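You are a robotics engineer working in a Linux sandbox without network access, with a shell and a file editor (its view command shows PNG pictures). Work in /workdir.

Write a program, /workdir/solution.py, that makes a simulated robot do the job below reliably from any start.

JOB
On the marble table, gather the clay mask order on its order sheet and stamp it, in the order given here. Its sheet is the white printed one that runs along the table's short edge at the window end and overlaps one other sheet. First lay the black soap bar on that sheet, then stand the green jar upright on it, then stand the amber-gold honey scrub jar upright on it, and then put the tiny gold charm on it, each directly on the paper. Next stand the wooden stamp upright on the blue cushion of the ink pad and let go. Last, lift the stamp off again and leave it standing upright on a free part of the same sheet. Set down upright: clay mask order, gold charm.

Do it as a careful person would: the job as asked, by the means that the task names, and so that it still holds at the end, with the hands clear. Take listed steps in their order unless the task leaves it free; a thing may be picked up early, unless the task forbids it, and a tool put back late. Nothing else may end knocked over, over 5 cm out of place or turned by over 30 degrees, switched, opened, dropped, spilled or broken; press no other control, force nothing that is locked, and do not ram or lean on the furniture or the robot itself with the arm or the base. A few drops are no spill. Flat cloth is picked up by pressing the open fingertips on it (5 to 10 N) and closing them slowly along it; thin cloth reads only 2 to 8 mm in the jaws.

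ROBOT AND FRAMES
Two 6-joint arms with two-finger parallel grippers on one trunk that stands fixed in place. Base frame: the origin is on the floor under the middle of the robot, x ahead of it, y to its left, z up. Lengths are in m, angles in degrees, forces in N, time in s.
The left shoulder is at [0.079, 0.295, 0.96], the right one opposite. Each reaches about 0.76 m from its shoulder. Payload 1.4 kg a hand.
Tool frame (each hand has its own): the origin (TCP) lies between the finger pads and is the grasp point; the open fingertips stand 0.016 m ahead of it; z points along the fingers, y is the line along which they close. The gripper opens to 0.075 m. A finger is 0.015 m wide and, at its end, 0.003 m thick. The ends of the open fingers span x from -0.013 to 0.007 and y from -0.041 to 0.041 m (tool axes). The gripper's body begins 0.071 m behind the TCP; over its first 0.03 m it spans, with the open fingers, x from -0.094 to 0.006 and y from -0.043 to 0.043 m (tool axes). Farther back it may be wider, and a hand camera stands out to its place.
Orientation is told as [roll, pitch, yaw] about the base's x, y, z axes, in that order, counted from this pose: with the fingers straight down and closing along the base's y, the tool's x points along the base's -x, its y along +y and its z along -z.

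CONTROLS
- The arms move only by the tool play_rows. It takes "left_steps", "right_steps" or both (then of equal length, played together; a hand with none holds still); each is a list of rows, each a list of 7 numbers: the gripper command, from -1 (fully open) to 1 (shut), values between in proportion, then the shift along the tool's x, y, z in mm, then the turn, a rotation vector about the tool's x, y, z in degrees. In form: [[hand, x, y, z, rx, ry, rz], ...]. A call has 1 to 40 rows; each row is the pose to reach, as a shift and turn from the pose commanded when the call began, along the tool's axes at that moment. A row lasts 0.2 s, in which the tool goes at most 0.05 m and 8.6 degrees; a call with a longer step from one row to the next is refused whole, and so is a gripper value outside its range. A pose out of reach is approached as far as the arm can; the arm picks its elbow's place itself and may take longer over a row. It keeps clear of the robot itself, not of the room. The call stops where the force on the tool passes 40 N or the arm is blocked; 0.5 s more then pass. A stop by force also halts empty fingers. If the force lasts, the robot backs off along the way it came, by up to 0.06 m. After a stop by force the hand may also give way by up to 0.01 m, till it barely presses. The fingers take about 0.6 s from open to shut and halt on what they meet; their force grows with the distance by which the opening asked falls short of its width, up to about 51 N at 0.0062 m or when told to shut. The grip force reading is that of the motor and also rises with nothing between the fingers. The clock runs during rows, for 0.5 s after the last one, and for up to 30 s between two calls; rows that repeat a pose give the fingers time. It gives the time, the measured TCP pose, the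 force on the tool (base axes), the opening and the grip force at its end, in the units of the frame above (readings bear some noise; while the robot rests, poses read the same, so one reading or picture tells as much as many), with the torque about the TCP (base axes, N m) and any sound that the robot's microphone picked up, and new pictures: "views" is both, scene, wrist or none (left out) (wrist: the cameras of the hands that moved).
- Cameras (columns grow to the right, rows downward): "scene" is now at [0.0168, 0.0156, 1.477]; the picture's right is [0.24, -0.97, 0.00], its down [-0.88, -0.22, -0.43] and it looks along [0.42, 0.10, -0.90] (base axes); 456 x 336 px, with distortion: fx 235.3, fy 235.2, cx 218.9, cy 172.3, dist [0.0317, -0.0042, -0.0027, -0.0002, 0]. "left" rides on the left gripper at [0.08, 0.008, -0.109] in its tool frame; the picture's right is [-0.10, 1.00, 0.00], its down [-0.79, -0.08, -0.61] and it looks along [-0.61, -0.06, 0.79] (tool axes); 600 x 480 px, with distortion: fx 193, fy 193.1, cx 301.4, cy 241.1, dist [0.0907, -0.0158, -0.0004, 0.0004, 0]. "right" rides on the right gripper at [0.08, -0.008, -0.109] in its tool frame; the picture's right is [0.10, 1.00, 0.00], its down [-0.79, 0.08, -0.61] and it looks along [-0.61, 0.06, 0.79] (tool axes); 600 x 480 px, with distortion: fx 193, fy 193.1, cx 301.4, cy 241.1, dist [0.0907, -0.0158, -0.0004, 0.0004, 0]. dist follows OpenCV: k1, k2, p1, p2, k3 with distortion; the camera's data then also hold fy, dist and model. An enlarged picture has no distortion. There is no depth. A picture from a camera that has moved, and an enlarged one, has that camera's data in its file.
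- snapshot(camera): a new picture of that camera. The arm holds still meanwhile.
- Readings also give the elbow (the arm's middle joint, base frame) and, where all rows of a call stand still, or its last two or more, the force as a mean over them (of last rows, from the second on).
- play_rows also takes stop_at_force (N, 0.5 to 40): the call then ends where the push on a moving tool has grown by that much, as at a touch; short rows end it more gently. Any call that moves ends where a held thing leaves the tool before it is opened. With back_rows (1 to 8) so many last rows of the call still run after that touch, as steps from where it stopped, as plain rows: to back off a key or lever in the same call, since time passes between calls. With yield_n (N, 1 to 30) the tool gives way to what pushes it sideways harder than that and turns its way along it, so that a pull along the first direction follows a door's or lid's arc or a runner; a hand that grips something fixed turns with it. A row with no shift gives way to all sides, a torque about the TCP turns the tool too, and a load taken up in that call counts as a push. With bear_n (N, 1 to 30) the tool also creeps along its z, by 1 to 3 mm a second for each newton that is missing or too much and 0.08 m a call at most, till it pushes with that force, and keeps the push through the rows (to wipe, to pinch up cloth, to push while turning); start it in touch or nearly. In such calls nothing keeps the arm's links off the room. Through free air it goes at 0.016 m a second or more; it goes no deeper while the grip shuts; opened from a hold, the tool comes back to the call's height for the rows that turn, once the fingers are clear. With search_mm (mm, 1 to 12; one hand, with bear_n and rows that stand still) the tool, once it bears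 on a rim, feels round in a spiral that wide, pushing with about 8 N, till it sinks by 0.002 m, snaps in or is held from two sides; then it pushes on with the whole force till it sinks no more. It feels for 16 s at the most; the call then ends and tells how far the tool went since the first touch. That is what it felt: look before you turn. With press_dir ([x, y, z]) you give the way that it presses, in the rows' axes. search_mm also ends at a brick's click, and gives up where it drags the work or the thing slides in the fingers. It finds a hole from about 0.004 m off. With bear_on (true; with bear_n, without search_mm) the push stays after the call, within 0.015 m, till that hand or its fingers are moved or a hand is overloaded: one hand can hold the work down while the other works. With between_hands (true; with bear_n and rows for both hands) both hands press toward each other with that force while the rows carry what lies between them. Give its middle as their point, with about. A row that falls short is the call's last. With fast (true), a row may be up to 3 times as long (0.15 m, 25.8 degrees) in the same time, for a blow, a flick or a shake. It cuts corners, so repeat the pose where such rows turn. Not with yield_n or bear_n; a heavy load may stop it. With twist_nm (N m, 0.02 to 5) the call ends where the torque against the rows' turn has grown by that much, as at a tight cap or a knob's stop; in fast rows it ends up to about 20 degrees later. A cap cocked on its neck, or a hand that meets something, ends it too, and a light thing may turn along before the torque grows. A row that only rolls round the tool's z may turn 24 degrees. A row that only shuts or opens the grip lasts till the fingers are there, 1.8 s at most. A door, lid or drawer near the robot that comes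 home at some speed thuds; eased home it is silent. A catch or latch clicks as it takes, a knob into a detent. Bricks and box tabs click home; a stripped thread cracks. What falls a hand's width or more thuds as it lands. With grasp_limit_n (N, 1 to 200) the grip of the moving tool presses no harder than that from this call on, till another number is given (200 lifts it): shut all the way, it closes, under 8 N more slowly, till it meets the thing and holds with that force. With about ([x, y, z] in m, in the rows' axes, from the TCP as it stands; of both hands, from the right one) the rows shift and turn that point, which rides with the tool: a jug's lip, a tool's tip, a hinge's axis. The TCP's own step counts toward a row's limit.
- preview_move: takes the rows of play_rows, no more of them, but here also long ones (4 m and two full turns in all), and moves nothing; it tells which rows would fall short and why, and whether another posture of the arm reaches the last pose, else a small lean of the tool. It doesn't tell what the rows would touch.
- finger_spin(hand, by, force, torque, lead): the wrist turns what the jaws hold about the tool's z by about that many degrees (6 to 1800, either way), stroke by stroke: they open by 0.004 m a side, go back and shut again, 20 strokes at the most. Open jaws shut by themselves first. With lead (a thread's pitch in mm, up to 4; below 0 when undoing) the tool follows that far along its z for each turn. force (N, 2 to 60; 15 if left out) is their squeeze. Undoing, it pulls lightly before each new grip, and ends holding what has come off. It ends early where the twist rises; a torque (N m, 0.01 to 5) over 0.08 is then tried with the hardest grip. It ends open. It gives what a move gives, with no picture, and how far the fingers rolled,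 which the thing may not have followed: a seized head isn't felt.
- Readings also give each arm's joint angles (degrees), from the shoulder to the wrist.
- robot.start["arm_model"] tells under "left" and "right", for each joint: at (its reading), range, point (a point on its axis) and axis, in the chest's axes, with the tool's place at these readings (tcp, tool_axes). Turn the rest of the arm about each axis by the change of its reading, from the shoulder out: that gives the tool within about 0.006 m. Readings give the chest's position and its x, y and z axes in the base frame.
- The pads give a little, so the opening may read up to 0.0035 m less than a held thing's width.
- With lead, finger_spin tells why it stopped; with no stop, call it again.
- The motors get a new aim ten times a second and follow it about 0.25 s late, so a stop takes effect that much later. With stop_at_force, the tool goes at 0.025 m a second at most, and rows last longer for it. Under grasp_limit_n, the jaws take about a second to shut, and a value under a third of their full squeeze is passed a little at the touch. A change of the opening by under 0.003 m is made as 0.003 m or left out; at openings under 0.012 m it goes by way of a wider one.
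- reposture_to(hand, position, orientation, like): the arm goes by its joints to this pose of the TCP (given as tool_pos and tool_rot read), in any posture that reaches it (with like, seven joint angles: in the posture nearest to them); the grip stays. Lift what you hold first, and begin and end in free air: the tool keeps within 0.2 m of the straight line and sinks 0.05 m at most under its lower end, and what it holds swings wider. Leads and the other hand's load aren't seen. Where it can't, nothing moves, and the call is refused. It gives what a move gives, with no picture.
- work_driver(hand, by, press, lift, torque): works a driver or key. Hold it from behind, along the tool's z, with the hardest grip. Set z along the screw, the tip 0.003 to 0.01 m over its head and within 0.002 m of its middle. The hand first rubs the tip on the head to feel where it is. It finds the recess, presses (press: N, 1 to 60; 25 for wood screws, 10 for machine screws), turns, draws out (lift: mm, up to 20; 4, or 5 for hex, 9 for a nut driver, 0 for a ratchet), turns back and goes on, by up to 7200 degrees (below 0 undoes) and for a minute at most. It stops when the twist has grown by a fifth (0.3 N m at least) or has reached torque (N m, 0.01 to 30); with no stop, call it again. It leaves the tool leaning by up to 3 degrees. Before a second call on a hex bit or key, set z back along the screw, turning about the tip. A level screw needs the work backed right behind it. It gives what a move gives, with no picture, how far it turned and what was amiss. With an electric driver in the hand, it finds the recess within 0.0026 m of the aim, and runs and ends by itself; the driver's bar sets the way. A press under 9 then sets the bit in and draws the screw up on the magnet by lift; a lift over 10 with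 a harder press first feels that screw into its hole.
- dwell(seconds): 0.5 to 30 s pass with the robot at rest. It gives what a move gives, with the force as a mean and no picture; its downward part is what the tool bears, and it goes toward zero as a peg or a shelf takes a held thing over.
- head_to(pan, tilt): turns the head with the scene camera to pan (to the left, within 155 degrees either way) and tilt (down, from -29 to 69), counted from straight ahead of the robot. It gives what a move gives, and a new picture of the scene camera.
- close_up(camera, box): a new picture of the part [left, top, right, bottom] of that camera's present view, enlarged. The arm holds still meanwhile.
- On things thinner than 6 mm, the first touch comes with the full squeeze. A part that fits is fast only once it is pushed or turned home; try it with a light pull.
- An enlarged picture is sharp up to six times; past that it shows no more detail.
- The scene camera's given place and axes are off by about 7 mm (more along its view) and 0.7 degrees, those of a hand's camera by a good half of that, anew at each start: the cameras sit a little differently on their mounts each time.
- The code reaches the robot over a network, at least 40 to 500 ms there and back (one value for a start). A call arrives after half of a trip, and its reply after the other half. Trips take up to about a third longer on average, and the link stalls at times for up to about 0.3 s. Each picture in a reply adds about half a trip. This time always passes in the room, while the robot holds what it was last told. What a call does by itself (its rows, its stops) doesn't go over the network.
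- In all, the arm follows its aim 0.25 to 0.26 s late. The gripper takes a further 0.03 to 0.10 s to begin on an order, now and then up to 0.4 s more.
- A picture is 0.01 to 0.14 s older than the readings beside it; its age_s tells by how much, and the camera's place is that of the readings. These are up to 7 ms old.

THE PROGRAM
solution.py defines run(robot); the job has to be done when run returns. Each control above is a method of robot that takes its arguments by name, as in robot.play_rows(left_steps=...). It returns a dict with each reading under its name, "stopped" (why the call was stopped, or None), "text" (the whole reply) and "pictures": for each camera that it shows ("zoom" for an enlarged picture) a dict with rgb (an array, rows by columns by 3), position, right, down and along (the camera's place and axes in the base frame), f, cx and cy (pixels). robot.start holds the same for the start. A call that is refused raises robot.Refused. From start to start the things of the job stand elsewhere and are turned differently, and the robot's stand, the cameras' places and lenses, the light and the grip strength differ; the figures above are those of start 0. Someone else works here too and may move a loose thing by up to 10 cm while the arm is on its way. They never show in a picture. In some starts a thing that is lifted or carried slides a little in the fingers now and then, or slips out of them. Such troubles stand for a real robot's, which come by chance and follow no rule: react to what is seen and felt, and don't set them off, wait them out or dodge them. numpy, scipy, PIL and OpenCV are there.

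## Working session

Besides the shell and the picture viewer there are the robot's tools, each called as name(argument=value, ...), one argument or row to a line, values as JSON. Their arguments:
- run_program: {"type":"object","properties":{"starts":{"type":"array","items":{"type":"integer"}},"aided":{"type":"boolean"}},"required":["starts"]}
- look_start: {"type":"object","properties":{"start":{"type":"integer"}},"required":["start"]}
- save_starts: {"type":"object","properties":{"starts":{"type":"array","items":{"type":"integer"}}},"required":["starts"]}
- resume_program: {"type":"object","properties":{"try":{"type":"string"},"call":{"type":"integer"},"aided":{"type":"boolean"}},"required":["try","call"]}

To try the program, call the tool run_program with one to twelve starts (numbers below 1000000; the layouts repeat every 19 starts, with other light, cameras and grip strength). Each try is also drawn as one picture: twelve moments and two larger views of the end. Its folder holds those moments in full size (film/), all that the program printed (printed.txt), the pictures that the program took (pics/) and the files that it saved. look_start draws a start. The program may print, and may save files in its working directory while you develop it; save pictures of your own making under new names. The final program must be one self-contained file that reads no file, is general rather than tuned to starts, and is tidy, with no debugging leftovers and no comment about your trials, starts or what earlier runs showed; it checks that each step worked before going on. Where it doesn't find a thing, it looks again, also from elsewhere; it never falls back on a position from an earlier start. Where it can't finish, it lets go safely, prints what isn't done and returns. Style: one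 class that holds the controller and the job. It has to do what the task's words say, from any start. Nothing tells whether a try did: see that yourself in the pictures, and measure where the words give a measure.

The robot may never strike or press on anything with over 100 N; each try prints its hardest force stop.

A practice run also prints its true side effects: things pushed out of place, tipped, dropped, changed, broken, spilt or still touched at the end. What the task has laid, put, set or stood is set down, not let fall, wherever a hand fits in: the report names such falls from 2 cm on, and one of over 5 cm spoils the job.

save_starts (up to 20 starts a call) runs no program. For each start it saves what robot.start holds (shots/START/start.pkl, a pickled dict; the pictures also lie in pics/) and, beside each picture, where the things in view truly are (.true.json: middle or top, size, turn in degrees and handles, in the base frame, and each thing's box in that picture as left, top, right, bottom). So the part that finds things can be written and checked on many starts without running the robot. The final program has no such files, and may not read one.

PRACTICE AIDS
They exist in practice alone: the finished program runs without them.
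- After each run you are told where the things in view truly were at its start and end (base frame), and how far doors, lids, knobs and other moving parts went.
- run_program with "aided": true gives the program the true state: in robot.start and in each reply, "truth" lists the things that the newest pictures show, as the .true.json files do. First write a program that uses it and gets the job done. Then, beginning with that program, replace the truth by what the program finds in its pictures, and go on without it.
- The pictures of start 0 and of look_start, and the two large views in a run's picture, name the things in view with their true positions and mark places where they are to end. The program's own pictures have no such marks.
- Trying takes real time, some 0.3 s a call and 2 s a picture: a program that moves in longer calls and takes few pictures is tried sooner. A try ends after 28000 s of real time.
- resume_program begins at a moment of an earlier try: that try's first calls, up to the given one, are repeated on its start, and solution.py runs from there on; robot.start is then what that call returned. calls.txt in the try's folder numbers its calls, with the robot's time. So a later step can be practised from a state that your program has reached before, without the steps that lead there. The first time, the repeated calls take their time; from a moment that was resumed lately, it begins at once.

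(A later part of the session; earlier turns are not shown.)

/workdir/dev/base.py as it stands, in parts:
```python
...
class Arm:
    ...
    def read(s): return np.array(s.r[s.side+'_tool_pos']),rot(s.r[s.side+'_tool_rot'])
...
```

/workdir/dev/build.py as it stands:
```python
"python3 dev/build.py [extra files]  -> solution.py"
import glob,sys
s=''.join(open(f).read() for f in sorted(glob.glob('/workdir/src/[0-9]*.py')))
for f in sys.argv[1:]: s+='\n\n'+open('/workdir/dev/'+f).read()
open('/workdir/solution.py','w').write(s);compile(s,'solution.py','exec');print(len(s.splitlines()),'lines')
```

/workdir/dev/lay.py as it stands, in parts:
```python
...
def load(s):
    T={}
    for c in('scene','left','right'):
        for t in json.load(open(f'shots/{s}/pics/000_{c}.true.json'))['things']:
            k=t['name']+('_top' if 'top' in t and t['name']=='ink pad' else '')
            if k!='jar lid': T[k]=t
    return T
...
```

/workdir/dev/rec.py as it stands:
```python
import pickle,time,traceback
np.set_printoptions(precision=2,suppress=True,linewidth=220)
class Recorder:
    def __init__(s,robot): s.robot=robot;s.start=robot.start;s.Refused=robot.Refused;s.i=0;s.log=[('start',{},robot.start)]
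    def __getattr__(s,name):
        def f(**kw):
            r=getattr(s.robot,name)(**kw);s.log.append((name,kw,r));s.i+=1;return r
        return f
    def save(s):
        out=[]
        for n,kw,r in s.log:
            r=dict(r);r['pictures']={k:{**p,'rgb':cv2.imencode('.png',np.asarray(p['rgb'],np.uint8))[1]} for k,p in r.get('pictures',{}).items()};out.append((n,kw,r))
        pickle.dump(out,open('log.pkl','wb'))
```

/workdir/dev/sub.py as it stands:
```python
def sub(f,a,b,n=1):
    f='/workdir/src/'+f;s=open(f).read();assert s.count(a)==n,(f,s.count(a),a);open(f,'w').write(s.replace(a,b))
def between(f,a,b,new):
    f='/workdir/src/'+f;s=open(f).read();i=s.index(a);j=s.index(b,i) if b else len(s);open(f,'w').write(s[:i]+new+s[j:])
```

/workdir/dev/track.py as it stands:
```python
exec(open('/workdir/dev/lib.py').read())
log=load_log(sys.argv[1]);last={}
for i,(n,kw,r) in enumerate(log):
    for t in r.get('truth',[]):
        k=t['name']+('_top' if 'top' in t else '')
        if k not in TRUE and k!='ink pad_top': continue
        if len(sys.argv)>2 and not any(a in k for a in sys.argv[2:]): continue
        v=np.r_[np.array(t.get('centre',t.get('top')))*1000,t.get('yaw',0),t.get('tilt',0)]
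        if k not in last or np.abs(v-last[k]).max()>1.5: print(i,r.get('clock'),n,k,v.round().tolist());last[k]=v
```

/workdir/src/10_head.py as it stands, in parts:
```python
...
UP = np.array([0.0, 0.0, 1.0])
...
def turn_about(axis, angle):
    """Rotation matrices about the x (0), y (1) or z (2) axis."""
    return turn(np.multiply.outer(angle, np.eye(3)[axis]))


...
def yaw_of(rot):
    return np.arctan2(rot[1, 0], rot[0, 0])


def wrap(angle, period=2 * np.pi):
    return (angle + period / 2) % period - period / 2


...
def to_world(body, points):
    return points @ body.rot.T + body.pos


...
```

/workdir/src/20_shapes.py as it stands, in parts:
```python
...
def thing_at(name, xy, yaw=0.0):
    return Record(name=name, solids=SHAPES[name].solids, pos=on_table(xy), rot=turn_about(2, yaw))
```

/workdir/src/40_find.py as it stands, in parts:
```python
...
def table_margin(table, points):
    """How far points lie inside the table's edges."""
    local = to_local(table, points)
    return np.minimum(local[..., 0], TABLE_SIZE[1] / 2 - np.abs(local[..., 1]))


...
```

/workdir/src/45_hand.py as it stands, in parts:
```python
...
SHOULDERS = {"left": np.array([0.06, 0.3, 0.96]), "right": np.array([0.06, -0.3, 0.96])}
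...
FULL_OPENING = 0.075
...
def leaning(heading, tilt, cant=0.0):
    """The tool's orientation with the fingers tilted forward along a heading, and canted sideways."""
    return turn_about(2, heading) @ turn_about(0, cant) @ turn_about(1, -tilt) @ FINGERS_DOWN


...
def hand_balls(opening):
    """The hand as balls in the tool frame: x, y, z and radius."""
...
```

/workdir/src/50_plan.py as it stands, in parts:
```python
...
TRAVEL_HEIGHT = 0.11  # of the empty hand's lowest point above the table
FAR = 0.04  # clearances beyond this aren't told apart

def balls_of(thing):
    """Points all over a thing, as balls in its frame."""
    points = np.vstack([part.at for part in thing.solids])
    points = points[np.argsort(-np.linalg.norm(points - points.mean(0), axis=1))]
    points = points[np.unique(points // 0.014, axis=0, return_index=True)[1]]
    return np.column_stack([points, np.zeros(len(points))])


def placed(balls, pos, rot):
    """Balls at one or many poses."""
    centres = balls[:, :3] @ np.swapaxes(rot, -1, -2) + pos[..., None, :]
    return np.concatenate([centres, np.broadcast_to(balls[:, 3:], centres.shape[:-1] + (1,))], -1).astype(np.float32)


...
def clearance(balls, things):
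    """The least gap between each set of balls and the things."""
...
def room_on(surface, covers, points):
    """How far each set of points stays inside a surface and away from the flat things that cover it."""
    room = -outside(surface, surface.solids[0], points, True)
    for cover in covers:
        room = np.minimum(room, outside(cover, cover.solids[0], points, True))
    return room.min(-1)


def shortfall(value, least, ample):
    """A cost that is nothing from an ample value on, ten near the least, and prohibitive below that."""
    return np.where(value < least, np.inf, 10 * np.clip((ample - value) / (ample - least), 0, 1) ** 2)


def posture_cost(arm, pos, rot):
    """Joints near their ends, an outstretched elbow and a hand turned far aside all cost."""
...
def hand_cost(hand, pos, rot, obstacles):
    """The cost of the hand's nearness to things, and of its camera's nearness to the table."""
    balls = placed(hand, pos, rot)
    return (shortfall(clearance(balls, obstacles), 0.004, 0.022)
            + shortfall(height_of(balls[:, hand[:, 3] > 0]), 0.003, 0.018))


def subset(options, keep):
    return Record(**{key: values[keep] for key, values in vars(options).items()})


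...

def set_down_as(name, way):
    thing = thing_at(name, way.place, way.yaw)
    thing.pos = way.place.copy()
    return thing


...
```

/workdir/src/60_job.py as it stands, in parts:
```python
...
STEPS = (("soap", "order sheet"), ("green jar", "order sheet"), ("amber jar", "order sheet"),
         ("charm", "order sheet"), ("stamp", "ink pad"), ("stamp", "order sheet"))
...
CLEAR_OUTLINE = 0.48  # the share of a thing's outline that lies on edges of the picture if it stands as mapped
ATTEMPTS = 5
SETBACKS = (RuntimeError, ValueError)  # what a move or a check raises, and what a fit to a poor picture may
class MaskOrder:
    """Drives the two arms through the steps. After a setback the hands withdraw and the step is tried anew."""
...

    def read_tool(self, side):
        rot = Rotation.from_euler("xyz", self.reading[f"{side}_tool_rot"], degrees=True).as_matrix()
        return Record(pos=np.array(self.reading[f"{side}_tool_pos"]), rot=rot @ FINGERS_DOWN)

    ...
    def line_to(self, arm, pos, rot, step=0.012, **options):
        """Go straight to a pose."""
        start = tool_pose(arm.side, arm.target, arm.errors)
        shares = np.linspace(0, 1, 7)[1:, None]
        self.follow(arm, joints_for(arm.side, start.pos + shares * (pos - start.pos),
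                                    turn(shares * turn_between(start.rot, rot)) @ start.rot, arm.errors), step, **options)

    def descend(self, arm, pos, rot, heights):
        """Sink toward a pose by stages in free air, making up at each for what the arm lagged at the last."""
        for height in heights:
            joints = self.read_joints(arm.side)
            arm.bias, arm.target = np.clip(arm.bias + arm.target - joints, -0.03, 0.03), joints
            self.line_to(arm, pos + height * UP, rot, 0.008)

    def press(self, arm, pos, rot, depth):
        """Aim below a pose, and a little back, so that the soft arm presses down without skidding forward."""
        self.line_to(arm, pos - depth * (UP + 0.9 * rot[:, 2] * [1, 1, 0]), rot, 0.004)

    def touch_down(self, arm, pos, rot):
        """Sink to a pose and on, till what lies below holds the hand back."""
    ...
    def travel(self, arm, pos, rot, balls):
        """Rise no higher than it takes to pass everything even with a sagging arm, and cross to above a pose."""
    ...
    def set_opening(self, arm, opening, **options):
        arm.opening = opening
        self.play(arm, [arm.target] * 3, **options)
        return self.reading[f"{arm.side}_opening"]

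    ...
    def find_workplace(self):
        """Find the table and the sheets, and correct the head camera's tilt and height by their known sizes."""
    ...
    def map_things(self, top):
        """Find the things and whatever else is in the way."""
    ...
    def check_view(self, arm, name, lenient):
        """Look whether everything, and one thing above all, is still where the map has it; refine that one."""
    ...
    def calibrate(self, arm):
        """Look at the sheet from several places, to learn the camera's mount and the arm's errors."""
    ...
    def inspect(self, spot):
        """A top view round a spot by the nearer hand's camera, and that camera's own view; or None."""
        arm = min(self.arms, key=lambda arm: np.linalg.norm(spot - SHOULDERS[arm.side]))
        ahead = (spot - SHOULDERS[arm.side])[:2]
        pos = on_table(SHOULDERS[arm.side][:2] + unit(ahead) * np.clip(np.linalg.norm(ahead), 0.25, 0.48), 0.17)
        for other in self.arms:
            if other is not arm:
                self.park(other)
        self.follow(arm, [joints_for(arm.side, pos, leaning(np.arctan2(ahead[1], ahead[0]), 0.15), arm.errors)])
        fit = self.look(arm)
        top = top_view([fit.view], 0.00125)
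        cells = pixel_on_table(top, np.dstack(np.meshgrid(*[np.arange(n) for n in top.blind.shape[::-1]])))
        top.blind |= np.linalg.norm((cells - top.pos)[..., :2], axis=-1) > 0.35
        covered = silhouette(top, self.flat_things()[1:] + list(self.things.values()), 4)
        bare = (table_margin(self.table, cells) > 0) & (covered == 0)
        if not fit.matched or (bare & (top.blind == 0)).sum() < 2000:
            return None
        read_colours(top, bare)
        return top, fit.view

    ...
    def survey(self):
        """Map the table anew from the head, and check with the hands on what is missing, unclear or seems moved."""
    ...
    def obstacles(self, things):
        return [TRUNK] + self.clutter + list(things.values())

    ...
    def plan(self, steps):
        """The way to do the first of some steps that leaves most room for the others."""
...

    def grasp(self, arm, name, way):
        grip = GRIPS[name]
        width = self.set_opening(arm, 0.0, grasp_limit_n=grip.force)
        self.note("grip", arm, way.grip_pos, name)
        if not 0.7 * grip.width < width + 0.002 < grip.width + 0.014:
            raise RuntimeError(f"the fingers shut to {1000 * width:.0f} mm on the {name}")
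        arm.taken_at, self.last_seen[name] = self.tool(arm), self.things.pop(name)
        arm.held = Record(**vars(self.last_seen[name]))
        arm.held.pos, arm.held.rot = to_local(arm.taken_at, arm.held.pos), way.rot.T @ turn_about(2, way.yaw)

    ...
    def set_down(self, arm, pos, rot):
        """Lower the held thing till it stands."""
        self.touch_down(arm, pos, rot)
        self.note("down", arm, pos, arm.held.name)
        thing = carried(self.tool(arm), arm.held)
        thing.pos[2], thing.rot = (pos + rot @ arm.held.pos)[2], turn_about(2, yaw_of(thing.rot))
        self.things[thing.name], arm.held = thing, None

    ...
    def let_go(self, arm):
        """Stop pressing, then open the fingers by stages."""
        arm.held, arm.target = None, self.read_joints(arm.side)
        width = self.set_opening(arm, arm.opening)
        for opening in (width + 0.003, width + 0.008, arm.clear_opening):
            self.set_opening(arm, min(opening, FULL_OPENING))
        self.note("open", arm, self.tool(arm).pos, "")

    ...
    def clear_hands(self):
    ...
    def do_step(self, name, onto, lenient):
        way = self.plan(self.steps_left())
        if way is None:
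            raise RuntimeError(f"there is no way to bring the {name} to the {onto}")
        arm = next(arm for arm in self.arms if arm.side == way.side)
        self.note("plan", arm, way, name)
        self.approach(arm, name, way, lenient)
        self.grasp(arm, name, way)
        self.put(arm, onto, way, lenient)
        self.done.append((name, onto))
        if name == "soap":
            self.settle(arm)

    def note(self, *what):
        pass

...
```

```bash
cd /workdir; cat > /tmp/e.py <<'E'
exec(open('/workdir/dev/sub.py').read())
sub('50_plan.py','''FAR = 0.04''','''DRAGGING_OPENING = 0.012
FAR = 0.04''')
sub('50_plan.py','''def set_down_as(''','''def best_drag(thing, arm, table, obstacles, random, count=4000):
    """The tool pose and the shift that best draw a flat thing nearer under the fingertips, or None."""
    radial, hand = thing.pos - SHOULDERS[arm.side], hand_balls(DRAGGING_OPENING)
    rot = leaning(np.arctan2(radial[1], radial[0]) + random.normal(0, 0.2, count), np.radians(random.uniform(0, 58, count)))
    size = thing.solids[0].corners.max(0)
    aside, shift = random.uniform(-1, 1, (2, count, 3)) * [1, 1, 0] * [[[0.6]], [[0.09]]]
    drags = Record(pos=to_world(thing, (aside + UP) * size) - rot @ (0.0065, 0.0, 0.016), rot=rot, shift=shift,
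                   cost=150 * np.linalg.norm((radial + shift)[:, :2], axis=1) + 4 * (aside ** 2).sum(1))
    for share in (0.0, 1.0, 0.67, 0.33):
        pos, balls = drags.pos + share * drags.shift, placed(balls_of(thing), thing.pos + share * drags.shift, thing.rot)
        drags.cost += (posture_cost(arm, pos, drags.rot) + hand_cost(hand, pos, drags.rot, obstacles)) / 4
        if share:
            room = np.minimum(clearance(balls, obstacles), table_margin(table, balls[..., :3]).min(1))
            drags.cost += share * shortfall(room, 0.002, 0.025)
        drags = subset(drags, np.isfinite(drags.cost))
        if len(drags.cost) == 0:
            return None
    return subset(drags, drags.cost.argmin())


def set_down_as(''')
sub('60_job.py','''        """Lower the held thing till it stands."""
        self.touch_down(arm, pos, rot)
''','''        """Lower the held thing till it stands. Only the soap is pressed, as pressing drags and ripples the paper."""
        if arm.held.name == "soap":
            self.touch_down(arm, pos, rot)
        else:
            self.descend(arm, pos, rot, [0.016, 0.008, 0.003, 0.0])
''')
sub('60_job.py','''        """Stop pressing, then open the fingers by stages."""''','''        """Stop pressing, open the fingers by stages, and lift their tips off the paper before the last."""''')
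sub('60_job.py','''        for opening in (width + 0.003, width + 0.008, arm.clear_opening):
            self.set_opening(arm, min(opening, FULL_OPENING))
''','''        for opening in (width + 0.003, width + 0.008):
            self.set_opening(arm, np.clip(opening, 0.013, FULL_OPENING))
        tool = self.tool(arm)
        self.line_to(arm, tool.pos + 0.004 * UP, tool.rot)
        self.set_opening(arm, arm.clear_opening)
''')
sub('60_job.py','''    def grasp(self, arm, name, way):''','''    def draw_nearer(self, name):
        """Slide a flat thing that lies too far out to be gripped toward the robot, with the fingertips on its top."""
        thing, arm = self.things[name], self.nearer_arm(self.things[name].pos)
        others = {other: body for other, body in self.things.items() if other != name}
        drag = best_drag(thing, arm, self.table, self.obstacles(others) + self.sheets, self.random)
        if drag is None:
            raise RuntimeError(f"the {name} is out of reach")
        self.note("text", None, f"DRAG {drag.pos} {drag.shift} {drag.cost:.1f}", None)
        arm.opening = arm.clear_opening = DRAGGING_OPENING
        self.travel(arm, drag.pos + 0.04 * UP, drag.rot, hand_balls(arm.opening))
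        self.check_view(arm, name, False)
        self.descend(arm, drag.pos, drag.rot, [0.016, 0.008, 0.0])
        for pos in (drag.pos, drag.pos + drag.shift):
            self.press(arm, pos, drag.rot, 0.016)
            self.note("drag", arm, pos, name)

    def grasp(self, arm, name, way):''')
sub('60_job.py','''        arm = min(self.arms, key=lambda arm: np.linalg.norm(spot - SHOULDERS[arm.side]))
''','''        arm = self.nearer_arm(spot)
''')
sub('60_job.py','''    def read_tool(self, side):''','''    def nearer_arm(self, spot):
        return min(self.arms, key=lambda arm: np.linalg.norm(spot - SHOULDERS[arm.side]))

    def read_tool(self, side):''')
sub('60_job.py','''        if way is None:
            raise RuntimeError(f"there is no way''','''        if way is None and name == "soap" and name in self.things:
            return self.draw_nearer(name)
        if way is None:
            raise RuntimeError(f"there is no way''')
sub('60_job.py','ATTEMPTS = 5','ATTEMPTS = 6')
E
python3 /tmp/e.py; cat > /tmp/dr.py <<'E'
exec(open('/workdir/dev/lib.py').read())
for f in (1,2):
  for n,k,who,v in pickle.load(open(f'/workdir/dev/bad{f}.pkl','rb')):
    if who!='soap': continue
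    J=MaskOrder.__new__(MaskOrder);vars(J).update(v);out=[]
    for it in range(3):
        th=J.things['soap'];arm=J.nearer_arm(th.pos);t=time.time()
        d=best_drag(th,arm,J.table,J.obstacles({k:b for k,b in J.things.items() if k!='soap'})+J.sheets,J.random)
        if d is None: out.append('NODRAG');break
        J.things['soap']=thing_at('soap',th.pos+d.shift,yaw_of(th.rot));w=J.plan(STEPS[:1])
        out.append(f"{th.pos[:2].round(3)} d{np.linalg.norm((th.pos-SHOULDERS[arm.side])[:2]):.3f}->{np.linalg.norm((th.pos+d.shift-SHOULDERS[arm.side])[:2]):.3f} sh{(d.shift[:2]*1000).round()} cost {w and round(w.cost,1)}")
        if w: break
    print(n,round(np.degrees(yaw_of(th.rot))),out,flush=True)
E
python3 /tmp/dr.py
```

```text
40 -75 ['[ 0.68  -0.179] d0.632->0.590 sh[-45.   8.] cost None', '[ 0.635 -0.171] d0.590->0.607 sh[ 20. -10.] cost None', '[ 0.655 -0.181] d0.607->0.611 sh[ 5. -1.] cost None']
40 -78 ['[ 0.737 -0.223] d0.682->0.602 sh[-88.  47.] cost None', '[ 0.649 -0.175] d0.602->0.602 sh[ 1. -5.] cost None', '[ 0.65 -0.18] d0.602->0.603 sh[1. 1.] cost None']
40 -76 ['[ 0.689 -0.163] d0.644->0.606 sh[-35. -19.] cost None', '[ 0.654 -0.182] d0.606->0.603 sh[-4.  7.] cost None', '[ 0.65  -0.176] d0.603->0.604 sh[ 2. -6.] cost None']
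46 -75 ['[ 0.777 -0.299] d0.717->0.641 sh[-81.  82.] cost None', '[ 0.696 -0.218] d0.641->0.604 sh[-44.  40.] cost None', '[ 0.651 -0.177] d0.604->0.606 sh[2. 1.] cost None']
50 84 ['[ 0.679 -0.193] d0.628->0.617 sh[-14.  10.] cost 8.8']
50 60 ['[ 0.757 -0.245] d0.699->0.619 sh[-88.  54.] cost 3.4']
51 -85 ['[ 0.686 -0.278] d0.626->0.561 sh[-72.  65.] cost 5.0']
53 -106 ['[ 0.729 -0.261] d0.670->0.641 sh[-33.  48.] cost 9.1']
53 -98 ['[ 0.689 -0.14 ] d0.649->0.703 sh[ 70. -84.] cost None', '[ 0.759 -0.224] d0.703->0.642 sh[-64.  19.] cost None', '[ 0.695 -0.206] d0.642->0.637 sh[-3. -9.] cost None']
54 -66 ['[ 0.702 -0.199] d0.649->0.643 sh[ -2. -31.] cost None', '[ 0.699 -0.231] d0.643->0.628 sh[-16.   8.] cost None', '[ 0.683 -0.223] d0.628->0.587 sh[-49.  48.] cost 13.8']
40 -48 ['[ 0.727 -0.146] d0.684->0.593 sh[-84. -45.] cost 5.8']
41 2 ['[ 0.787 -0.208] d0.733->0.669 sh[-75.  57.] cost 3.3']
46 -50 ['[ 0.718 -0.162] d0.673->0.585 sh[-85. -21.] cost 5.2']
50 43 ['[ 0.759 -0.251] d0.701->0.621 sh[-88.  62.] cost 2.9']
53 -106 ['[ 0.722 -0.164] d0.676->0.633 sh[-35. -49.] cost 7.7']
55 82 ['[ 0.74  -0.235] d0.683->0.608 sh[-85.  61.] cost 6.0']
```

```bash
cd /workdir; cat > /tmp/e.py <<'E'
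exec(open('/workdir/dev/sub.py').read())
sub('50_plan.py','DRAGGING_OPENING = 0.012','DRAGGING_OPENING = 0.034')
between('50_plan.py','def best_drag(','def set_down_as(','''def best_drag(thing, arm, table, obstacles, random, count=8000):
    """Tool poses from and to which the fingertips best draw a flat thing nearer and turn it end on; or None."""
    radial, hand = thing.pos - SHOULDERS[arm.side], hand_balls(DRAGGING_OPENING)
    bearing, spin = np.arctan2(radial[1], radial[0]), random.uniform(-0.6, 0.6, count)
    rot = leaning(bearing - spin / 2 + random.normal(0, 0.15, count), np.radians(random.uniform(0, 58, count)))
    aside, shift = random.uniform(-1, 1, (2, count, 3)) * [1, 1, 0] * [[[0.025]], [[0.09]]]
    pos = thing.pos + aside + thing.solids[0].corners[:, 2].max() * UP - rot @ (0.0065, 0.0, 0.016)
    tips = placed(hand[hand[:, 2] > 0.015], pos, rot)[..., :3]
    reach = np.linalg.norm((radial + shift)[:, :2], axis=1) + 0.06 * wrap(yaw_of(thing.rot) + spin - bearing, np.pi) ** 2
    drags = Record(pos=pos, rot=rot, shift=shift, spin=spin,
                   cost=150 * reach + shortfall(room_on(thing, [], tips), 0.002, 0.01))
    for share in (0.0, 1.0, 0.67, 0.33):
        drags = subset(drags, np.isfinite(drags.cost))
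        if len(drags.cost) == 0:
            return None
        swing, middle = turn_about(2, share * drags.spin), thing.pos + share * drags.shift
        pos, rot = middle + np.einsum("nij,nj->ni", swing, drags.pos - thing.pos), swing @ drags.rot
        drags.cost += (posture_cost(arm, pos, rot) + hand_cost(hand, pos, rot, obstacles)) / 4
        if share:
            balls = placed(balls_of(thing), middle, swing @ thing.rot)
            room = np.minimum(clearance(balls, obstacles), table_margin(table, balls[..., :3]).min(1))
            drags.cost += share * shortfall(room, 0.002, 0.025)
        if share == 1:
            drags.end_pos, drags.end_rot = pos, rot
    return subset(drags, drags.cost.argmin()) if np.isfinite(drags.cost.min()) else None


''')
sub('60_job.py','''        for pos in (drag.pos, drag.pos + drag.shift):
            self.press(arm, pos, drag.rot, 0.016)
''','''        for pos, rot in ((drag.pos, drag.rot), (drag.end_pos, drag.end_rot)):
            self.press(arm, pos, rot, 0.016)
''')
sub('60_job.py','{drag.shift} {drag.cost','{drag.shift} {np.degrees(drag.spin):.0f} {drag.cost')
E
python3 /tmp/e.py; sed -i "s/yaw_of(th.rot));w=/yaw_of(th.rot)+d.spin);w=/; s/ cost {w and/ sp{np.degrees(d.spin):.0f} cost {w and/" /tmp/dr.py; python3 /tmp/dr.py; python3 dev/build.py rec.py dbg.py
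```

```text
40 -75 ['[ 0.68  -0.179] d0.632->0.570 sh[-64.   5.] sp30 cost 5.6']
40 -78 ['[ 0.737 -0.223] d0.682->0.618 sh[-65.  12.] sp28 cost 6.7']
40 -76 ['[ 0.689 -0.163] d0.644->0.578 sh[-65. -11.] sp32 cost 5.2']
46 -75 ['[ 0.777 -0.299] d0.717->0.678 sh[-42.  66.] sp31 cost 9.7']
50 84 ['[ 0.679 -0.193] d0.628->0.605 sh[-27.  19.] sp-31 cost 2.6']
50 60 ['[ 0.757 -0.245] d0.699->0.637 sh[-68.  47.] sp-29 cost 2.4']
51 -85 ['[ 0.686 -0.278] d0.626->0.561 sh[-69.  43.] sp34 cost 2.6']
53 -106 ['[ 0.729 -0.261] d0.670->0.629 sh[-46.  51.] sp-34 cost 2.5']
53 -115 ['[ 0.689 -0.14 ] d0.649->0.700 sh[ 67. -87.] sp-17 cost None', '[ 0.756 -0.227] d0.700->0.634 sh[-68.  16.] sp-31 cost 2.7']
54 -66 ['[ 0.702 -0.199] d0.649->0.646 sh[  3. -48.] sp30 cost 3.6']
40 -48 ['[ 0.727 -0.146] d0.684->0.597 sh[-82. -36.] sp19 cost 3.9']
41 2 ['[ 0.787 -0.208] d0.733->0.701 sh[-30. -14.] sp-12 cost 5.8']
46 -50 ['[ 0.718 -0.162] d0.673->0.584 sh[-89.  -8.] sp22 cost 4.0']
50 43 ['[ 0.759 -0.251] d0.701->0.623 sh[-84.  52.] sp-9 cost 2.2']
53 -106 ['[ 0.722 -0.164] d0.676->0.656 sh[-14. -35.] sp-28 cost 3.3']
55 82 ['[ 0.74  -0.235] d0.683->0.619 sh[-70.  38.] sp-33 cost 2.6']
1540 lines
```

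run_program(
  starts=[78,76],
  aided=true,
)

```text
start 78: the program ran to its end; ended at 368 s after 198 calls; force stops 0; side effects: none; picture: runs/049_start78/film.png
truly, at the start (base frame, m): soap bar middle [0.664, -0.206, 0.772], turned -65.0 degrees; clay mask order sheet middle [0.599, 0.056, 0.76], its own corners [[0.571, 0.236, 0.76], [0.42, 0.09, 0.76], [0.626, -0.123, 0.76], [0.777, 0.022, 0.76]], 100% lying open; clay mask jar middle [0.495, -0.056, 0.784], turned -135.0 degrees; scrub jar middle [0.431, 0.007, 0.786], turned -135.0 degrees; small gold charm middle [0.573, -0.119, 0.769], turned 159.0 degrees; ink pad top [0.335, 0.134, 0.774], turned -139.0 degrees; ink pad middle [0.359, 0.106, 0.768], turned -139.0 degrees; jar lid middle [0.431, 0.007, 0.809], turned -135.0 degrees; jar lid middle [0.495, -0.056, 0.805], turned -135.0 degrees; jar lid middle [0.491, 0.371, 0.807], turned -120.0 degrees; cream jar middle [0.491, 0.371, 0.785], turned -120.0 degrees
truly, at the end (base frame, m): soap bar middle [0.624, -0.033, 0.772], turned 37.0 degrees; clay mask order sheet middle [0.599, 0.056, 0.76], its own corners [[0.572, 0.236, 0.76], [0.42, 0.09, 0.76], [0.626, -0.124, 0.76], [0.777, 0.021, 0.76]], 100% lying open; clay mask jar middle [0.57, 0.017, 0.785], turned -138.0 degrees; scrub jar middle [0.575, 0.156, 0.787], turned -132.0 degrees; small gold charm middle [0.504, 0.064, 0.77], turned 175.0 degrees; rubber stamp middle [0.497, 0.11, 0.799], turned -143.0 degrees; ink pad top [0.335, 0.133, 0.774], turned -139.0 degrees; jar lid middle [0.491, 0.371, 0.807], turned -120.0 degrees; cream jar middle [0.491, 0.371, 0.785], turned -120.0 degrees

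start 76: the program ran to its end; ended at 430 s after 203 calls; force stops 0; side effects: none; picture: runs/049_start76/film.png
truly, at the start (base frame, m): soap bar middle [0.608, -0.16, 0.772], turned -173.0 degrees; clay mask order sheet middle [0.563, 0.092, 0.76], its own corners [[0.536, 0.271, 0.76], [0.385, 0.126, 0.76], [0.591, -0.088, 0.76], [0.742, 0.058, 0.76]], 100% lying open; clay mask jar middle [0.46, -0.021, 0.784], turned -135.0 degrees; scrub jar middle [0.396, 0.042, 0.786], turned -135.0 degrees; small gold charm middle [0.663, -0.045, 0.769], turned -175.0 degrees; rubber stamp middle [0.45, 0.252, 0.798], turned -35.0 degrees; ink pad top [0.347, 0.137, 0.774], turned 53.0 degrees; ink pad middle [0.318, 0.158, 0.768], turned 53.0 degrees; jar lid middle [0.396, 0.042, 0.809], turned -135.0 degrees; jar lid middle [0.46, -0.021, 0.805], turned -135.0 degrees; jar lid middle [0.456, 0.407, 0.807], turned -120.0 degrees; cream jar middle [0.456, 0.407, 0.785], turned -120.0 degrees
truly, at the end (base frame, m): soap bar middle [0.596, -0.007, 0.772], turned -139.0 degrees; clay mask order sheet middle [0.563, 0.091, 0.76], its own corners [[0.535, 0.27, 0.76], [0.384, 0.124, 0.76], [0.591, -0.089, 0.76], [0.742, 0.057, 0.76]], 100% lying open; clay mask jar middle [0.497, 0.092, 0.785], turned -137.0 degrees; scrub jar middle [0.533, 0.195, 0.787], turned -109.0 degrees; rubber stamp middle [0.453, 0.135, 0.799], turned -140.0 degrees; ink pad top [0.347, 0.136, 0.774], turned 53.0 degrees; jar lid middle [0.456, 0.407, 0.807], turned -120.0 degrees; cream jar middle [0.456, 0.407, 0.785], turned -120.0 degrees; ink pad middle [0.318, 0.157, 0.768], turned 53.0 degrees
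```

```bash
cd /workdir; python3 dev/judge.py 049_start78 049_start76 | cut -c1-220; grep -e MAP -e PLAN -e search runs/049_start76/notes.txt | cut -c1-220; python3 dev/track.py 049_start76 charm | tail -4
cat > dev/exp2.py <<'E'
class Exp(Debug):
    T={}
    def call(s,c,**k):
        r=super().call(c,**k)
        for t in r.get('truth',[]): s.T[t['name']]=t
        return r
    def work(s):
        s.clear_hands();s.map_things(s.find_workplace());s.calibrate(s.arms[1]);s.survey()
        global best_drag
        orig=best_drag
        for k in range(4):
            def bd(thing,arm,table,obst,random):
                sh=SHOULDERS[arm.side].copy()
                d=orig(thing,arm,table,obst,random) if k%2 else None
                if d is None:
                    best=None
                    for _ in range(25):
                        e=orig(thing,arm,table,obst,random,60)
                        if e and np.linalg.norm(e.shift)>0.04 and e.cost<125 and (best is None or e.shift[0]>best.shift[0]): best=e
                    d=best
                s.d=d;return d
            best_drag=bd;t0=s.T['soap bar']
            try: s.draw_nearer('soap')
            except SETBACKS as e: print(e)
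            s.clear_hands();s.things['soap'].pos+=s.d.shift if s.d else 0;s.survey();t=s.T['soap bar']
            if s.d: print('plan',(1000*s.d.shift[:2]).round(),round(np.degrees(s.d.spin)),'got',(1000*(np.array(t['centre'])-t0['centre']))[:2].round(),round(np.degrees(wrap(np.radians(t['yaw']-t0['yaw'])))),'tilt',t['tilt'],[l.split('F')[1] for l in s.lines if ' drag ' in l][-2:])
        s.done=list(STEPS)
def run(robot):
    robot=Recorder(robot);J=Exp(robot)
    try: J.run()
    except Exception: traceback.print_exc(file=sys.stdout)
    robot.save();open('notes.txt','w').write('\n'.join(J.lines)+'\n')
E
python3 dev/build.py rec.py dbg.py exp2.py
```

```text
start78 so.gr.am.ch.st.st | in 19 31 27 37 21 oth 9 | tilt [0, 0, 0, 0, 0] max 2 | gap 20 | pad 15t0 | sheet 1 | high [36, 28, 28, 64, 37] | {}
start76 so.gr.am.ch.st.st | in 19 32 26 31 24 oth 12 | tilt [0, 0, 0, 0, 0] max 3 | gap 21 | pad 15t0 | sheet 2 | high [31, 19, 70, 70, 40] | {}
[9] MAP ink p(336,134 0.88 0.9) green(449,-23 0.92 0.9) amber(385,40 0.91 0.8) cream(442,405 0.88 0.9) soap(598,-160 0.82 1.0) stamp(437,250 0.93 1.0) charm(652,-45 0.91 1.0) sheet 1.0
[28] MAP ink p(336,134 1.16 0.9) green(449,-23 1.19 0.9) amber(385,40 1.18 0.8) cream(442,405 1.14 1.0) soap(598,-160 1.07 1.0) stamp(437,250 1.20 1.0) charm(652,-45 1.21 1.0) sheet 1.0
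[28] PLAN soap right cost 2.5 tilt 44 to [584.11 -11.29]
[59] MAP ink p(336,134 1.16 0.9) green(449,-23 1.19 0.8) amber(385,40 1.18 0.8) cream(442,405 1.15 1.0) soap(585,-8 1.13 1.0) stamp(437,250 1.20 1.0) charm(652,-45 1.23 1.0) sheet 1.0
[59] PLAN green jar left cost 0.4 tilt 21 to [482.93  90.47]
[86] MAP ink p(336,134 1.16 0.9) green(485,91 1.23 0.9) amber(385,40 1.19 0.8) cream(442,405 1.14 1.0) soap(585,-8 1.14 1.0) stamp(437,250 1.20 1.0) charm(652,-45 1.24 1.0) sheet 1.0
[86] PLAN amber jar left cost 0.8 tilt 11 to [517.55 192.02]
[113] MAP ink p(336,134 1.16 0.9) green(485,91 1.23 0.9) amber(520,194 1.11 0.8) cream(442,405 1.14 1.0) soap(585,-8 1.14 1.0) stamp(437,250 1.19 1.0) charm(652,-45 1.24 1.0) sheet 1.0
[113] PLAN charm right cost 1.8 tilt 44 to [516.41  22.32]
[149] MAP ink p(336,134 1.16 0.9) green(485,91 1.23 0.9) amber(520,193 1.11 0.8) cream(442,405 1.14 1.0) soap(585,-8 1.14 1.0) stamp(437,250 1.20 1.0) charm(520,24 1.04 1.0) sheet 1.0
[149] PLAN stamp left cost 2.8 tilt 1 to [336.3  134.43]
[176] MAP ink p(336,134 0.95 0.9) green(485,91 1.23 0.9) amber(520,193 1.12 0.8) cream(442,405 1.14 1.0) soap(585,-8 1.14 1.0) stamp(335,132 1.00 0.9) charm(520,24 1.06 1.0) sheet 1.0
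[176] PLAN stamp left cost 0.4 tilt 5 to [440.81 133.15]
[203] MAP ink p(336,133 1.16 0.9) green(485,91 1.22 0.8) amber(521,194 1.12 0.7) cream(442,405 1.13 1.0) soap(585,-8 1.14 1.0) stamp(441,133 1.18 0.9) charm(520,24 1.07 1.0) sheet 1.0
136 303.5 play_rows small gold charm [531.0, 24.0, 778.0, 169.0, 3.0]
137 305.0 play_rows small gold charm [531.0, 25.0, 773.0, 170.0, 3.0]
138 306.5 play_rows small gold charm [531.0, 24.0, 771.0, 170.0, 3.0]
139 308.1 play_rows small gold charm [531.0, 25.0, 770.0, 170.0, 0.0]
1574 lines
```

run_program(
  starts=[78,77,84],
  aided=true,
)

```text
start 78: the program ran to its end; ended at 240 s after 106 calls; force stops 0; side effects: none; picture: runs/050_start78/film.png
truly, at the start (base frame, m): soap bar middle [0.664, -0.206, 0.772], turned -65.0 degrees; clay mask order sheet middle [0.599, 0.056, 0.76], its own corners [[0.571, 0.236, 0.76], [0.42, 0.09, 0.76], [0.626, -0.123, 0.76], [0.777, 0.022, 0.76]], 100% lying open; clay mask jar middle [0.495, -0.056, 0.784], turned -135.0 degrees; scrub jar middle [0.431, 0.007, 0.786], turned -135.0 degrees; small gold charm middle [0.573, -0.119, 0.769], turned 159.0 degrees; ink pad top [0.335, 0.134, 0.774], turned -139.0 degrees; ink pad middle [0.359, 0.106, 0.768], turned -139.0 degrees; jar lid middle [0.431, 0.007, 0.809], turned -135.0 degrees; jar lid middle [0.495, -0.056, 0.805], turned -135.0 degrees; jar lid middle [0.491, 0.371, 0.807], turned -120.0 degrees; cream jar middle [0.491, 0.371, 0.785], turned -120.0 degrees
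truly, at the end (base frame, m): soap bar middle [0.662, -0.209, 0.772], turned -63.0 degrees; clay mask order sheet middle [0.599, 0.056, 0.76], its own corners [[0.571, 0.236, 0.76], [0.42, 0.09, 0.76], [0.626, -0.123, 0.76], [0.777, 0.022, 0.76]], 100% lying open; clay mask jar middle [0.495, -0.056, 0.784], turned -135.0 degrees; scrub jar middle [0.431, 0.007, 0.786], turned -135.0 degrees; rubber stamp middle [0.467, 0.273, 0.798], turned -117.0 degrees; ink pad top [0.335, 0.134, 0.774], turned -139.0 degrees; jar lid middle [0.491, 0.371, 0.807], turned -120.0 degrees; cream jar middle [0.491, 0.371, 0.785], turned -120.0 degrees
plan [ 57. -30.] -27 got [-1.  0.] -1 tilt 0 [' [4.9, 1.1, 0.7] w 0.0343 0.1', ' [-5.8, -1.1, 2.0] w 0.0347 0.0']
plan [-2. -2.] 32 got [-3. -3.] 3 tilt 0 [' [6.9, 2.2, 1.4] w 0.0343 0.1', ' [-6.9, 1.1, 1.6] w 0.0347 0.0']
plan [ 78. -43.] 33 got [ 2. -1.] 0 tilt 0 [' [1.5, 0.5, 3.4] w 0.0343 0.1', ' [-8.9, 0.1, 3.1] w 0.0347 0.0']
plan [-48.  42.] 32 got [0. 1.] 0 tilt 0 [' [6.0, 0.1, 0.2] w 0.0347 0.1', ' [5.3, 2.1, -1.2] w 0.0347 0.0']

start 77: the program ran to its end; ended at 188 s after 84 calls; force stops 0; side effects: none; picture: runs/050_start77/film.png
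truly, at the start (base frame, m): soap bar middle [0.74, -0.298, 0.772], turned -162.0 degrees; clay mask order sheet middle [0.634, 0.021, 0.76], its own corners [[0.607, 0.201, 0.76], [0.455, 0.055, 0.76], [0.662, -0.159, 0.76], [0.813, -0.013, 0.76]], 100% lying open; clay mask jar middle [0.53, -0.092, 0.784], turned -135.0 degrees; scrub jar middle [0.467, -0.028, 0.786], turned -135.0 degrees; rubber stamp middle [0.494, 0.236, 0.798], turned 134.0 degrees; ink pad top [0.351, 0.147, 0.774], turned -87.0 degrees; ink pad middle [0.387, 0.149, 0.768], turned -87.0 degrees; jar lid middle [0.467, -0.028, 0.809], turned -135.0 degrees; jar lid middle [0.527, 0.336, 0.807], turned -120.0 degrees; cream jar middle [0.527, 0.336, 0.785], turned -120.0 degrees; jar lid middle [0.53, -0.092, 0.805], turned -135.0 degrees
truly, at the end (base frame, m): soap bar middle [0.74, -0.298, 0.772], turned -162.0 degrees; clay mask order sheet middle [0.634, 0.021, 0.76], its own corners [[0.607, 0.201, 0.76], [0.455, 0.055, 0.76], [0.662, -0.159, 0.76], [0.813, -0.013, 0.76]], 100% lying open; clay mask jar middle [0.53, -0.092, 0.784], turned -135.0 degrees; scrub jar middle [0.467, -0.028, 0.786], turned -135.0 degrees; small gold charm middle [0.598, -0.166, 0.769], turned 145.0 degrees; rubber stamp middle [0.494, 0.236, 0.798], turned 134.0 degrees; ink pad top [0.351, 0.147, 0.774], turned -87.0 degrees; jar lid middle [0.527, 0.336, 0.807], turned -120.0 degrees; cream jar middle [0.527, 0.336, 0.785], turned -120.0 degrees; ink pad middle [0.387, 0.149, 0.768], turned -87.0 degrees
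plan [-27.  78.] -1 got [0. 0.] 0 tilt 0 [' [6.3, -0.5, -0.4] w 0.0336 0.1', ' [7.6, 0.6, -3.0] w 0.0336 0.0']
the soap is not where it was
plan [-60.  80.] -20 got [0. 0.] 0 tilt 0 [' [6.3, -0.5, -0.4] w 0.0336 0.1', ' [7.6, 0.6, -3.0] w 0.0336 0.0']
the soap is not where it was
plan [17. 37.] 15 got [0. 0.] 0 tilt 0 [' [6.3, -0.5, -0.4] w 0.0336 0.1', ' [7.6, 0.6, -3.0] w 0.0336 0.0']
the soap is not where it was
plan [-28.  76.] -26 got [0. 0.] 0 tilt 0 [' [6.3, -0.5, -0.4] w 0.0336 0.1', ' [7.6, 0.6, -3.0] w 0.0336 0.0']

start 84: the program ran to its end; ended at 194 s after 92 calls; force stops 0; side effects: none; picture: runs/050_start84/film.png
truly, at the start (base frame, m): soap bar middle [0.711, -0.234, 0.772], turned -50.0 degrees; clay mask order sheet middle [0.599, 0.056, 0.76], its own corners [[0.571, 0.236, 0.76], [0.42, 0.09, 0.76], [0.626, -0.123, 0.76], [0.777, 0.022, 0.76]], 100% lying open; clay mask jar middle [0.495, -0.056, 0.784], turned -135.0 degrees; scrub jar middle [0.431, 0.007, 0.786], turned -135.0 degrees; small gold charm middle [0.557, -0.152, 0.769], turned -59.0 degrees; rubber stamp middle [0.4, 0.296, 0.798], turned 81.0 degrees; ink pad top [0.388, 0.104, 0.774], turned 36.0 degrees; ink pad middle [0.366, 0.133, 0.768], turned 36.0 degrees; jar lid middle [0.431, 0.007, 0.809], turned -135.0 degrees; jar lid middle [0.491, 0.371, 0.807], turned -120.0 degrees; cream jar middle [0.491, 0.371, 0.785], turned -120.0 degrees; jar lid middle [0.495, -0.056, 0.805], turned -135.0 degrees
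truly, at the end (base frame, m): soap bar middle [0.713, -0.234, 0.772], turned -50.0 degrees; clay mask order sheet middle [0.599, 0.056, 0.76], its own corners [[0.571, 0.236, 0.76], [0.42, 0.09, 0.76], [0.626, -0.123, 0.76], [0.777, 0.022, 0.76]], 100% lying open; clay mask jar middle [0.495, -0.056, 0.784], turned -135.0 degrees; scrub jar middle [0.431, 0.007, 0.786], turned -135.0 degrees; small gold charm middle [0.557, -0.152, 0.769], turned -59.0 degrees; rubber stamp middle [0.4, 0.296, 0.798], turned 81.0 degrees; ink pad top [0.388, 0.104, 0.774], turned 36.0 degrees; jar lid middle [0.491, 0.371, 0.807], turned -120.0 degrees; cream jar middle [0.491, 0.371, 0.785], turned -120.0 degrees
plan [ 60. -32.] -5 got [2. 0.] 0 tilt 0 [' [4.7, 0.9, -1.0] w 0.0337 0.1', ' [-7.6, -0.9, 3.7] w 0.0337 0.0']
plan [-60.  41.] 34 got [0. 0.] 0 tilt 0 [' [5.6, 0.1, 0.1] w 0.0337 0.0', ' [7.3, 1.8, -1.2] w 0.0337 0.0']
the soap is not where it was
plan [ 6. 56.] -11 got [0. 0.] 0 tilt 0 [' [5.6, 0.1, 0.1] w 0.0337 0.0', ' [7.3, 1.8, -1.2] w 0.0337 0.0']
plan [-73.  56.] 28 got [0. 0.] 0 tilt 0 [' [8.0, 0.8, -0.7] w 0.0337 0.0', ' [3.8, 1.0, -1.8] w 0.0337 0.1']
```

```bash
cd /workdir; grep -v MAP runs/050_start78/notes.txt | cut -c1-170 | tail -18;  grep -v MAP runs/050_start77/notes.txt | cut -c1-170 | tail -9
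```

```text
[54]  look 0.8 [0.  0.  0.3] [ 0.5  0.6 -0.4] table 0.8/161 order 1.0/35 other 0.7/61 soap 0.8/133 [ 0.5 -0.1]
[58]   drag soap [-0.5  3.2 -1.2] F [1.5, 0.5, 3.4] w 0.0343 0.1
[59]   drag soap [ -9.7  -2.  -14.4] F [-8.9, 0.1, 3.1] w 0.0347 0.0
[68]  search ('soap', array([ 620.1 , -164.32,  760.  ]), 0.66)
[70]  search ('soap', array([ 661.11, -219.67,  760.  ]), 0.68)
[71]   DRAG [ 0.66 -0.22  0.8 ] [-0.05  0.04 -0.  ] 32 96.0
[73]  look 0.74 [0.1 0.2 0.3] [-0.4 -0.2 -0.9] table 0.7/157 order 1.0/38 other 0.7/68 soap 0.8/128 [-0.2  0.8]
[77]   drag soap [ 0.1  1.9 -0.4] F [6.0, 0.1, 0.2] w 0.0347 0.1
[78]   drag soap [ 1.2  0.9 -1.1] F [5.3, 2.1, -1.2] w 0.0347 0.0
[87]  search ('soap', array([ 616.02, -169.54,  760.  ]), 0.72)
[89]  search ('soap', array([ 616.02, -173.29,  760.  ]), 0.79)
[91]  search ('soap', array([ 618.52, -170.79,  760.  ]), 0.84)
[93]  search ('soap', array([ 608.52, -174.54,  760.  ]), 0.74)
[96]  search ('soap', array([606.13, 139.5 , 760.  ]), 0.59)
[98]  search ('soap', array([554.4 , 247.62, 760.  ]), 0.51)
[100]  search None
[103]  search ('soap', array([ 618.52, -170.79,  760.  ]), 0.82)
[105]  search ('soap', array([ 663.77, -219.26,  760.  ]), 0.89)
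[55]  search ('soap', array([ 743.02, -285.57,  760.  ]), 0.55)
[56]   DRAG [ 0.72 -0.29  0.8 ] [ 0.02  0.04 -0.  ] 15 110.8
[58]  look 0.66 [-0.2  0.4 -0.1] [-3.5 -0.4 -1.6] table 0.8/152 soap 0.5/118 [-0.3 -2.1]
[67]  search None
[69]  search ('soap', array([ 742.97, -283.  ,  760.  ]), 0.55)
[70]   DRAG [ 0.71 -0.3   0.8 ] [-0.03  0.08 -0.  ] -26 102.3
[72]  look 0.71 [ 0.1  0.2 -0.2] [ 0.5 -2.8 -1.8] table 0.8/178 order 1.0/39 other 0.6/75 place 1.0/47 soap 0.4/102 [ 0.2 -1.2]
[81]  search None
[83]  search ('soap', array([ 741.82, -279.24,  760.  ]), 0.55)
```

```bash
cd /workdir; python3 - <<'E'
exec(open('/workdir/dev/sub.py').read())
sub('60_job.py','self.press(arm, pos, rot, 0.016)','self.press(arm, pos, rot, DRAG_DEPTH[0])')
s=open('/workdir/dev/exp2.py').read()
s=s.replace("s.things['soap'].pos+=s.d.shift if s.d else 0;","").replace("best_drag=bd;","best_drag=bd;DRAG_DEPTH[0]=(0.035,0.035,0.06,0.06)[k];").replace("l.split('F')[1]","l.split('soap')[1].split(' w')[0]")
open('/workdir/dev/exp2.py','w').write('DRAG_DEPTH=[0.04]\n'+s)
E
python3 dev/build.py rec.py dbg.py exp2.py
```

```text
1575 lines
```

run_program(
  starts=[78,84],
  aided=true,
)

```text
start 78: the program ran to its end; ended at 182 s after 80 calls; force stops 0; side effects: none; picture: runs/051_start78/film.png
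truly, at the start (base frame, m): soap bar middle [0.664, -0.206, 0.772], turned -65.0 degrees; clay mask order sheet middle [0.599, 0.056, 0.76], its own corners [[0.571, 0.236, 0.76], [0.42, 0.09, 0.76], [0.626, -0.123, 0.76], [0.777, 0.022, 0.76]], 100% lying open; clay mask jar middle [0.495, -0.056, 0.784], turned -135.0 degrees; scrub jar middle [0.431, 0.007, 0.786], turned -135.0 degrees; small gold charm middle [0.573, -0.119, 0.769], turned 159.0 degrees; ink pad top [0.335, 0.134, 0.774], turned -139.0 degrees; ink pad middle [0.359, 0.106, 0.768], turned -139.0 degrees; jar lid middle [0.431, 0.007, 0.809], turned -135.0 degrees; jar lid middle [0.495, -0.056, 0.805], turned -135.0 degrees; jar lid middle [0.491, 0.371, 0.807], turned -120.0 degrees; cream jar middle [0.491, 0.371, 0.785], turned -120.0 degrees
truly, at the end (base frame, m): soap bar middle [0.662, -0.224, 0.772], turned -76.0 degrees; clay mask order sheet middle [0.599, 0.056, 0.76], its own corners [[0.571, 0.236, 0.76], [0.42, 0.09, 0.76], [0.626, -0.123, 0.76], [0.777, 0.022, 0.76]], 100% lying open; clay mask jar middle [0.495, -0.056, 0.784], turned -135.0 degrees; scrub jar middle [0.431, 0.007, 0.786], turned -135.0 degrees; rubber stamp middle [0.467, 0.273, 0.798], turned -117.0 degrees; ink pad top [0.335, 0.134, 0.774], turned -139.0 degrees; jar lid middle [0.491, 0.371, 0.807], turned -120.0 degrees; cream jar middle [0.491, 0.371, 0.785], turned -120.0 degrees
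plan [ 57. -30.] -27 got [-1.  0.] -2 tilt 0 [' [ 7.  -4.4 -1.7] F [4.9, 1.1, 2.9]', ' [ -9.2   1.3 -11.2] F [-7.8, -1.2, 3.3]']
plan [-2. -2.] 32 got [1. 0.] 1 tilt 0 [' [ 6.8  1.9 -2.2] F [5.3, 1.5, 3.5]', ' [ 8.1 -6.4 -2. ] F [-7.2, 1.0, 4.9]']
plan [ 87. -62.] 19 got [ -8. -19.] -11 tilt 0 [' [-9.3 17.1 -3.9] F [0.6, -0.9, 8.8]', ' [-17.9  15.6 -11. ] F [-4.9, 2.2, 7.3]']
plan [-4. 44.] 32 got [6. 1.] 1 tilt 0 [' [16.3 12.7 -3.2] F [4.9, 0.1, 7.5]', ' [ 8.9  1.3 -4.1] F [-5.4, 0.1, 8.1]']

start 84: the program ran to its end; ended at 161 s after 77 calls; force stops 0; side effects: none; picture: runs/051_start84/film.png
truly, at the start (base frame, m): soap bar middle [0.711, -0.234, 0.772], turned -50.0 degrees; clay mask order sheet middle [0.599, 0.056, 0.76], its own corners [[0.571, 0.236, 0.76], [0.42, 0.09, 0.76], [0.626, -0.123, 0.76], [0.777, 0.022, 0.76]], 100% lying open; clay mask jar middle [0.495, -0.056, 0.784], turned -135.0 degrees; scrub jar middle [0.431, 0.007, 0.786], turned -135.0 degrees; small gold charm middle [0.557, -0.152, 0.769], turned -59.0 degrees; rubber stamp middle [0.4, 0.296, 0.798], turned 81.0 degrees; ink pad top [0.388, 0.104, 0.774], turned 36.0 degrees; ink pad middle [0.366, 0.133, 0.768], turned 36.0 degrees; jar lid middle [0.431, 0.007, 0.809], turned -135.0 degrees; jar lid middle [0.491, 0.371, 0.807], turned -120.0 degrees; cream jar middle [0.491, 0.371, 0.785], turned -120.0 degrees; jar lid middle [0.495, -0.056, 0.805], turned -135.0 degrees
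truly, at the end (base frame, m): soap bar middle [0.7, -0.231, 0.772], turned -39.0 degrees; clay mask order sheet middle [0.599, 0.056, 0.76], its own corners [[0.571, 0.236, 0.76], [0.42, 0.09, 0.76], [0.626, -0.123, 0.76], [0.777, 0.022, 0.76]], 100% lying open; clay mask jar middle [0.495, -0.056, 0.784], turned -135.0 degrees; scrub jar middle [0.431, 0.007, 0.786], turned -135.0 degrees; small gold charm middle [0.558, -0.142, 0.769], turned -52.0 degrees; rubber stamp middle [0.4, 0.296, 0.798], turned 81.0 degrees; ink pad top [0.388, 0.104, 0.774], turned 36.0 degrees; jar lid middle [0.491, 0.371, 0.807], turned -120.0 degrees; cream jar middle [0.491, 0.371, 0.785], turned -120.0 degrees
plan [ 60. -32.] -5 got [0. 0.] 0 tilt 0 [' [-6.6 -0.6 -2.6] F [-0.3, 0.2, 5.5]', ' [-9.6  2.6 -1.6] F [-10.8, -1.2, 6.6]']
plan [-60.  41.] 34 got [0. 0.] 0 tilt 0 [' [-4.6  4.8 -0.9] F [6.3, 0.7, 2.0]', ' [-15.4  -7.4 -24.5] F [3.7, 0.8, -3.0]']
plan [16. 83.] 11 got [-11.   3.] 11 tilt 0 [' [-6.2 12.3 -3.2] F [5.3, 0.8, 5.4]', ' [-10.1  -1.4  -9.1] F [-1.6, -3.7, 6.4]']
plan [-48.  42.] 32 got [0. 0.] 0 tilt 0 [' [-2.4 10.3 -4.2] F [5.9, 0.4, 3.7]', ' [ 0.  -6.1 -6.6] F [4.2, 0.9, 3.3]']
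```

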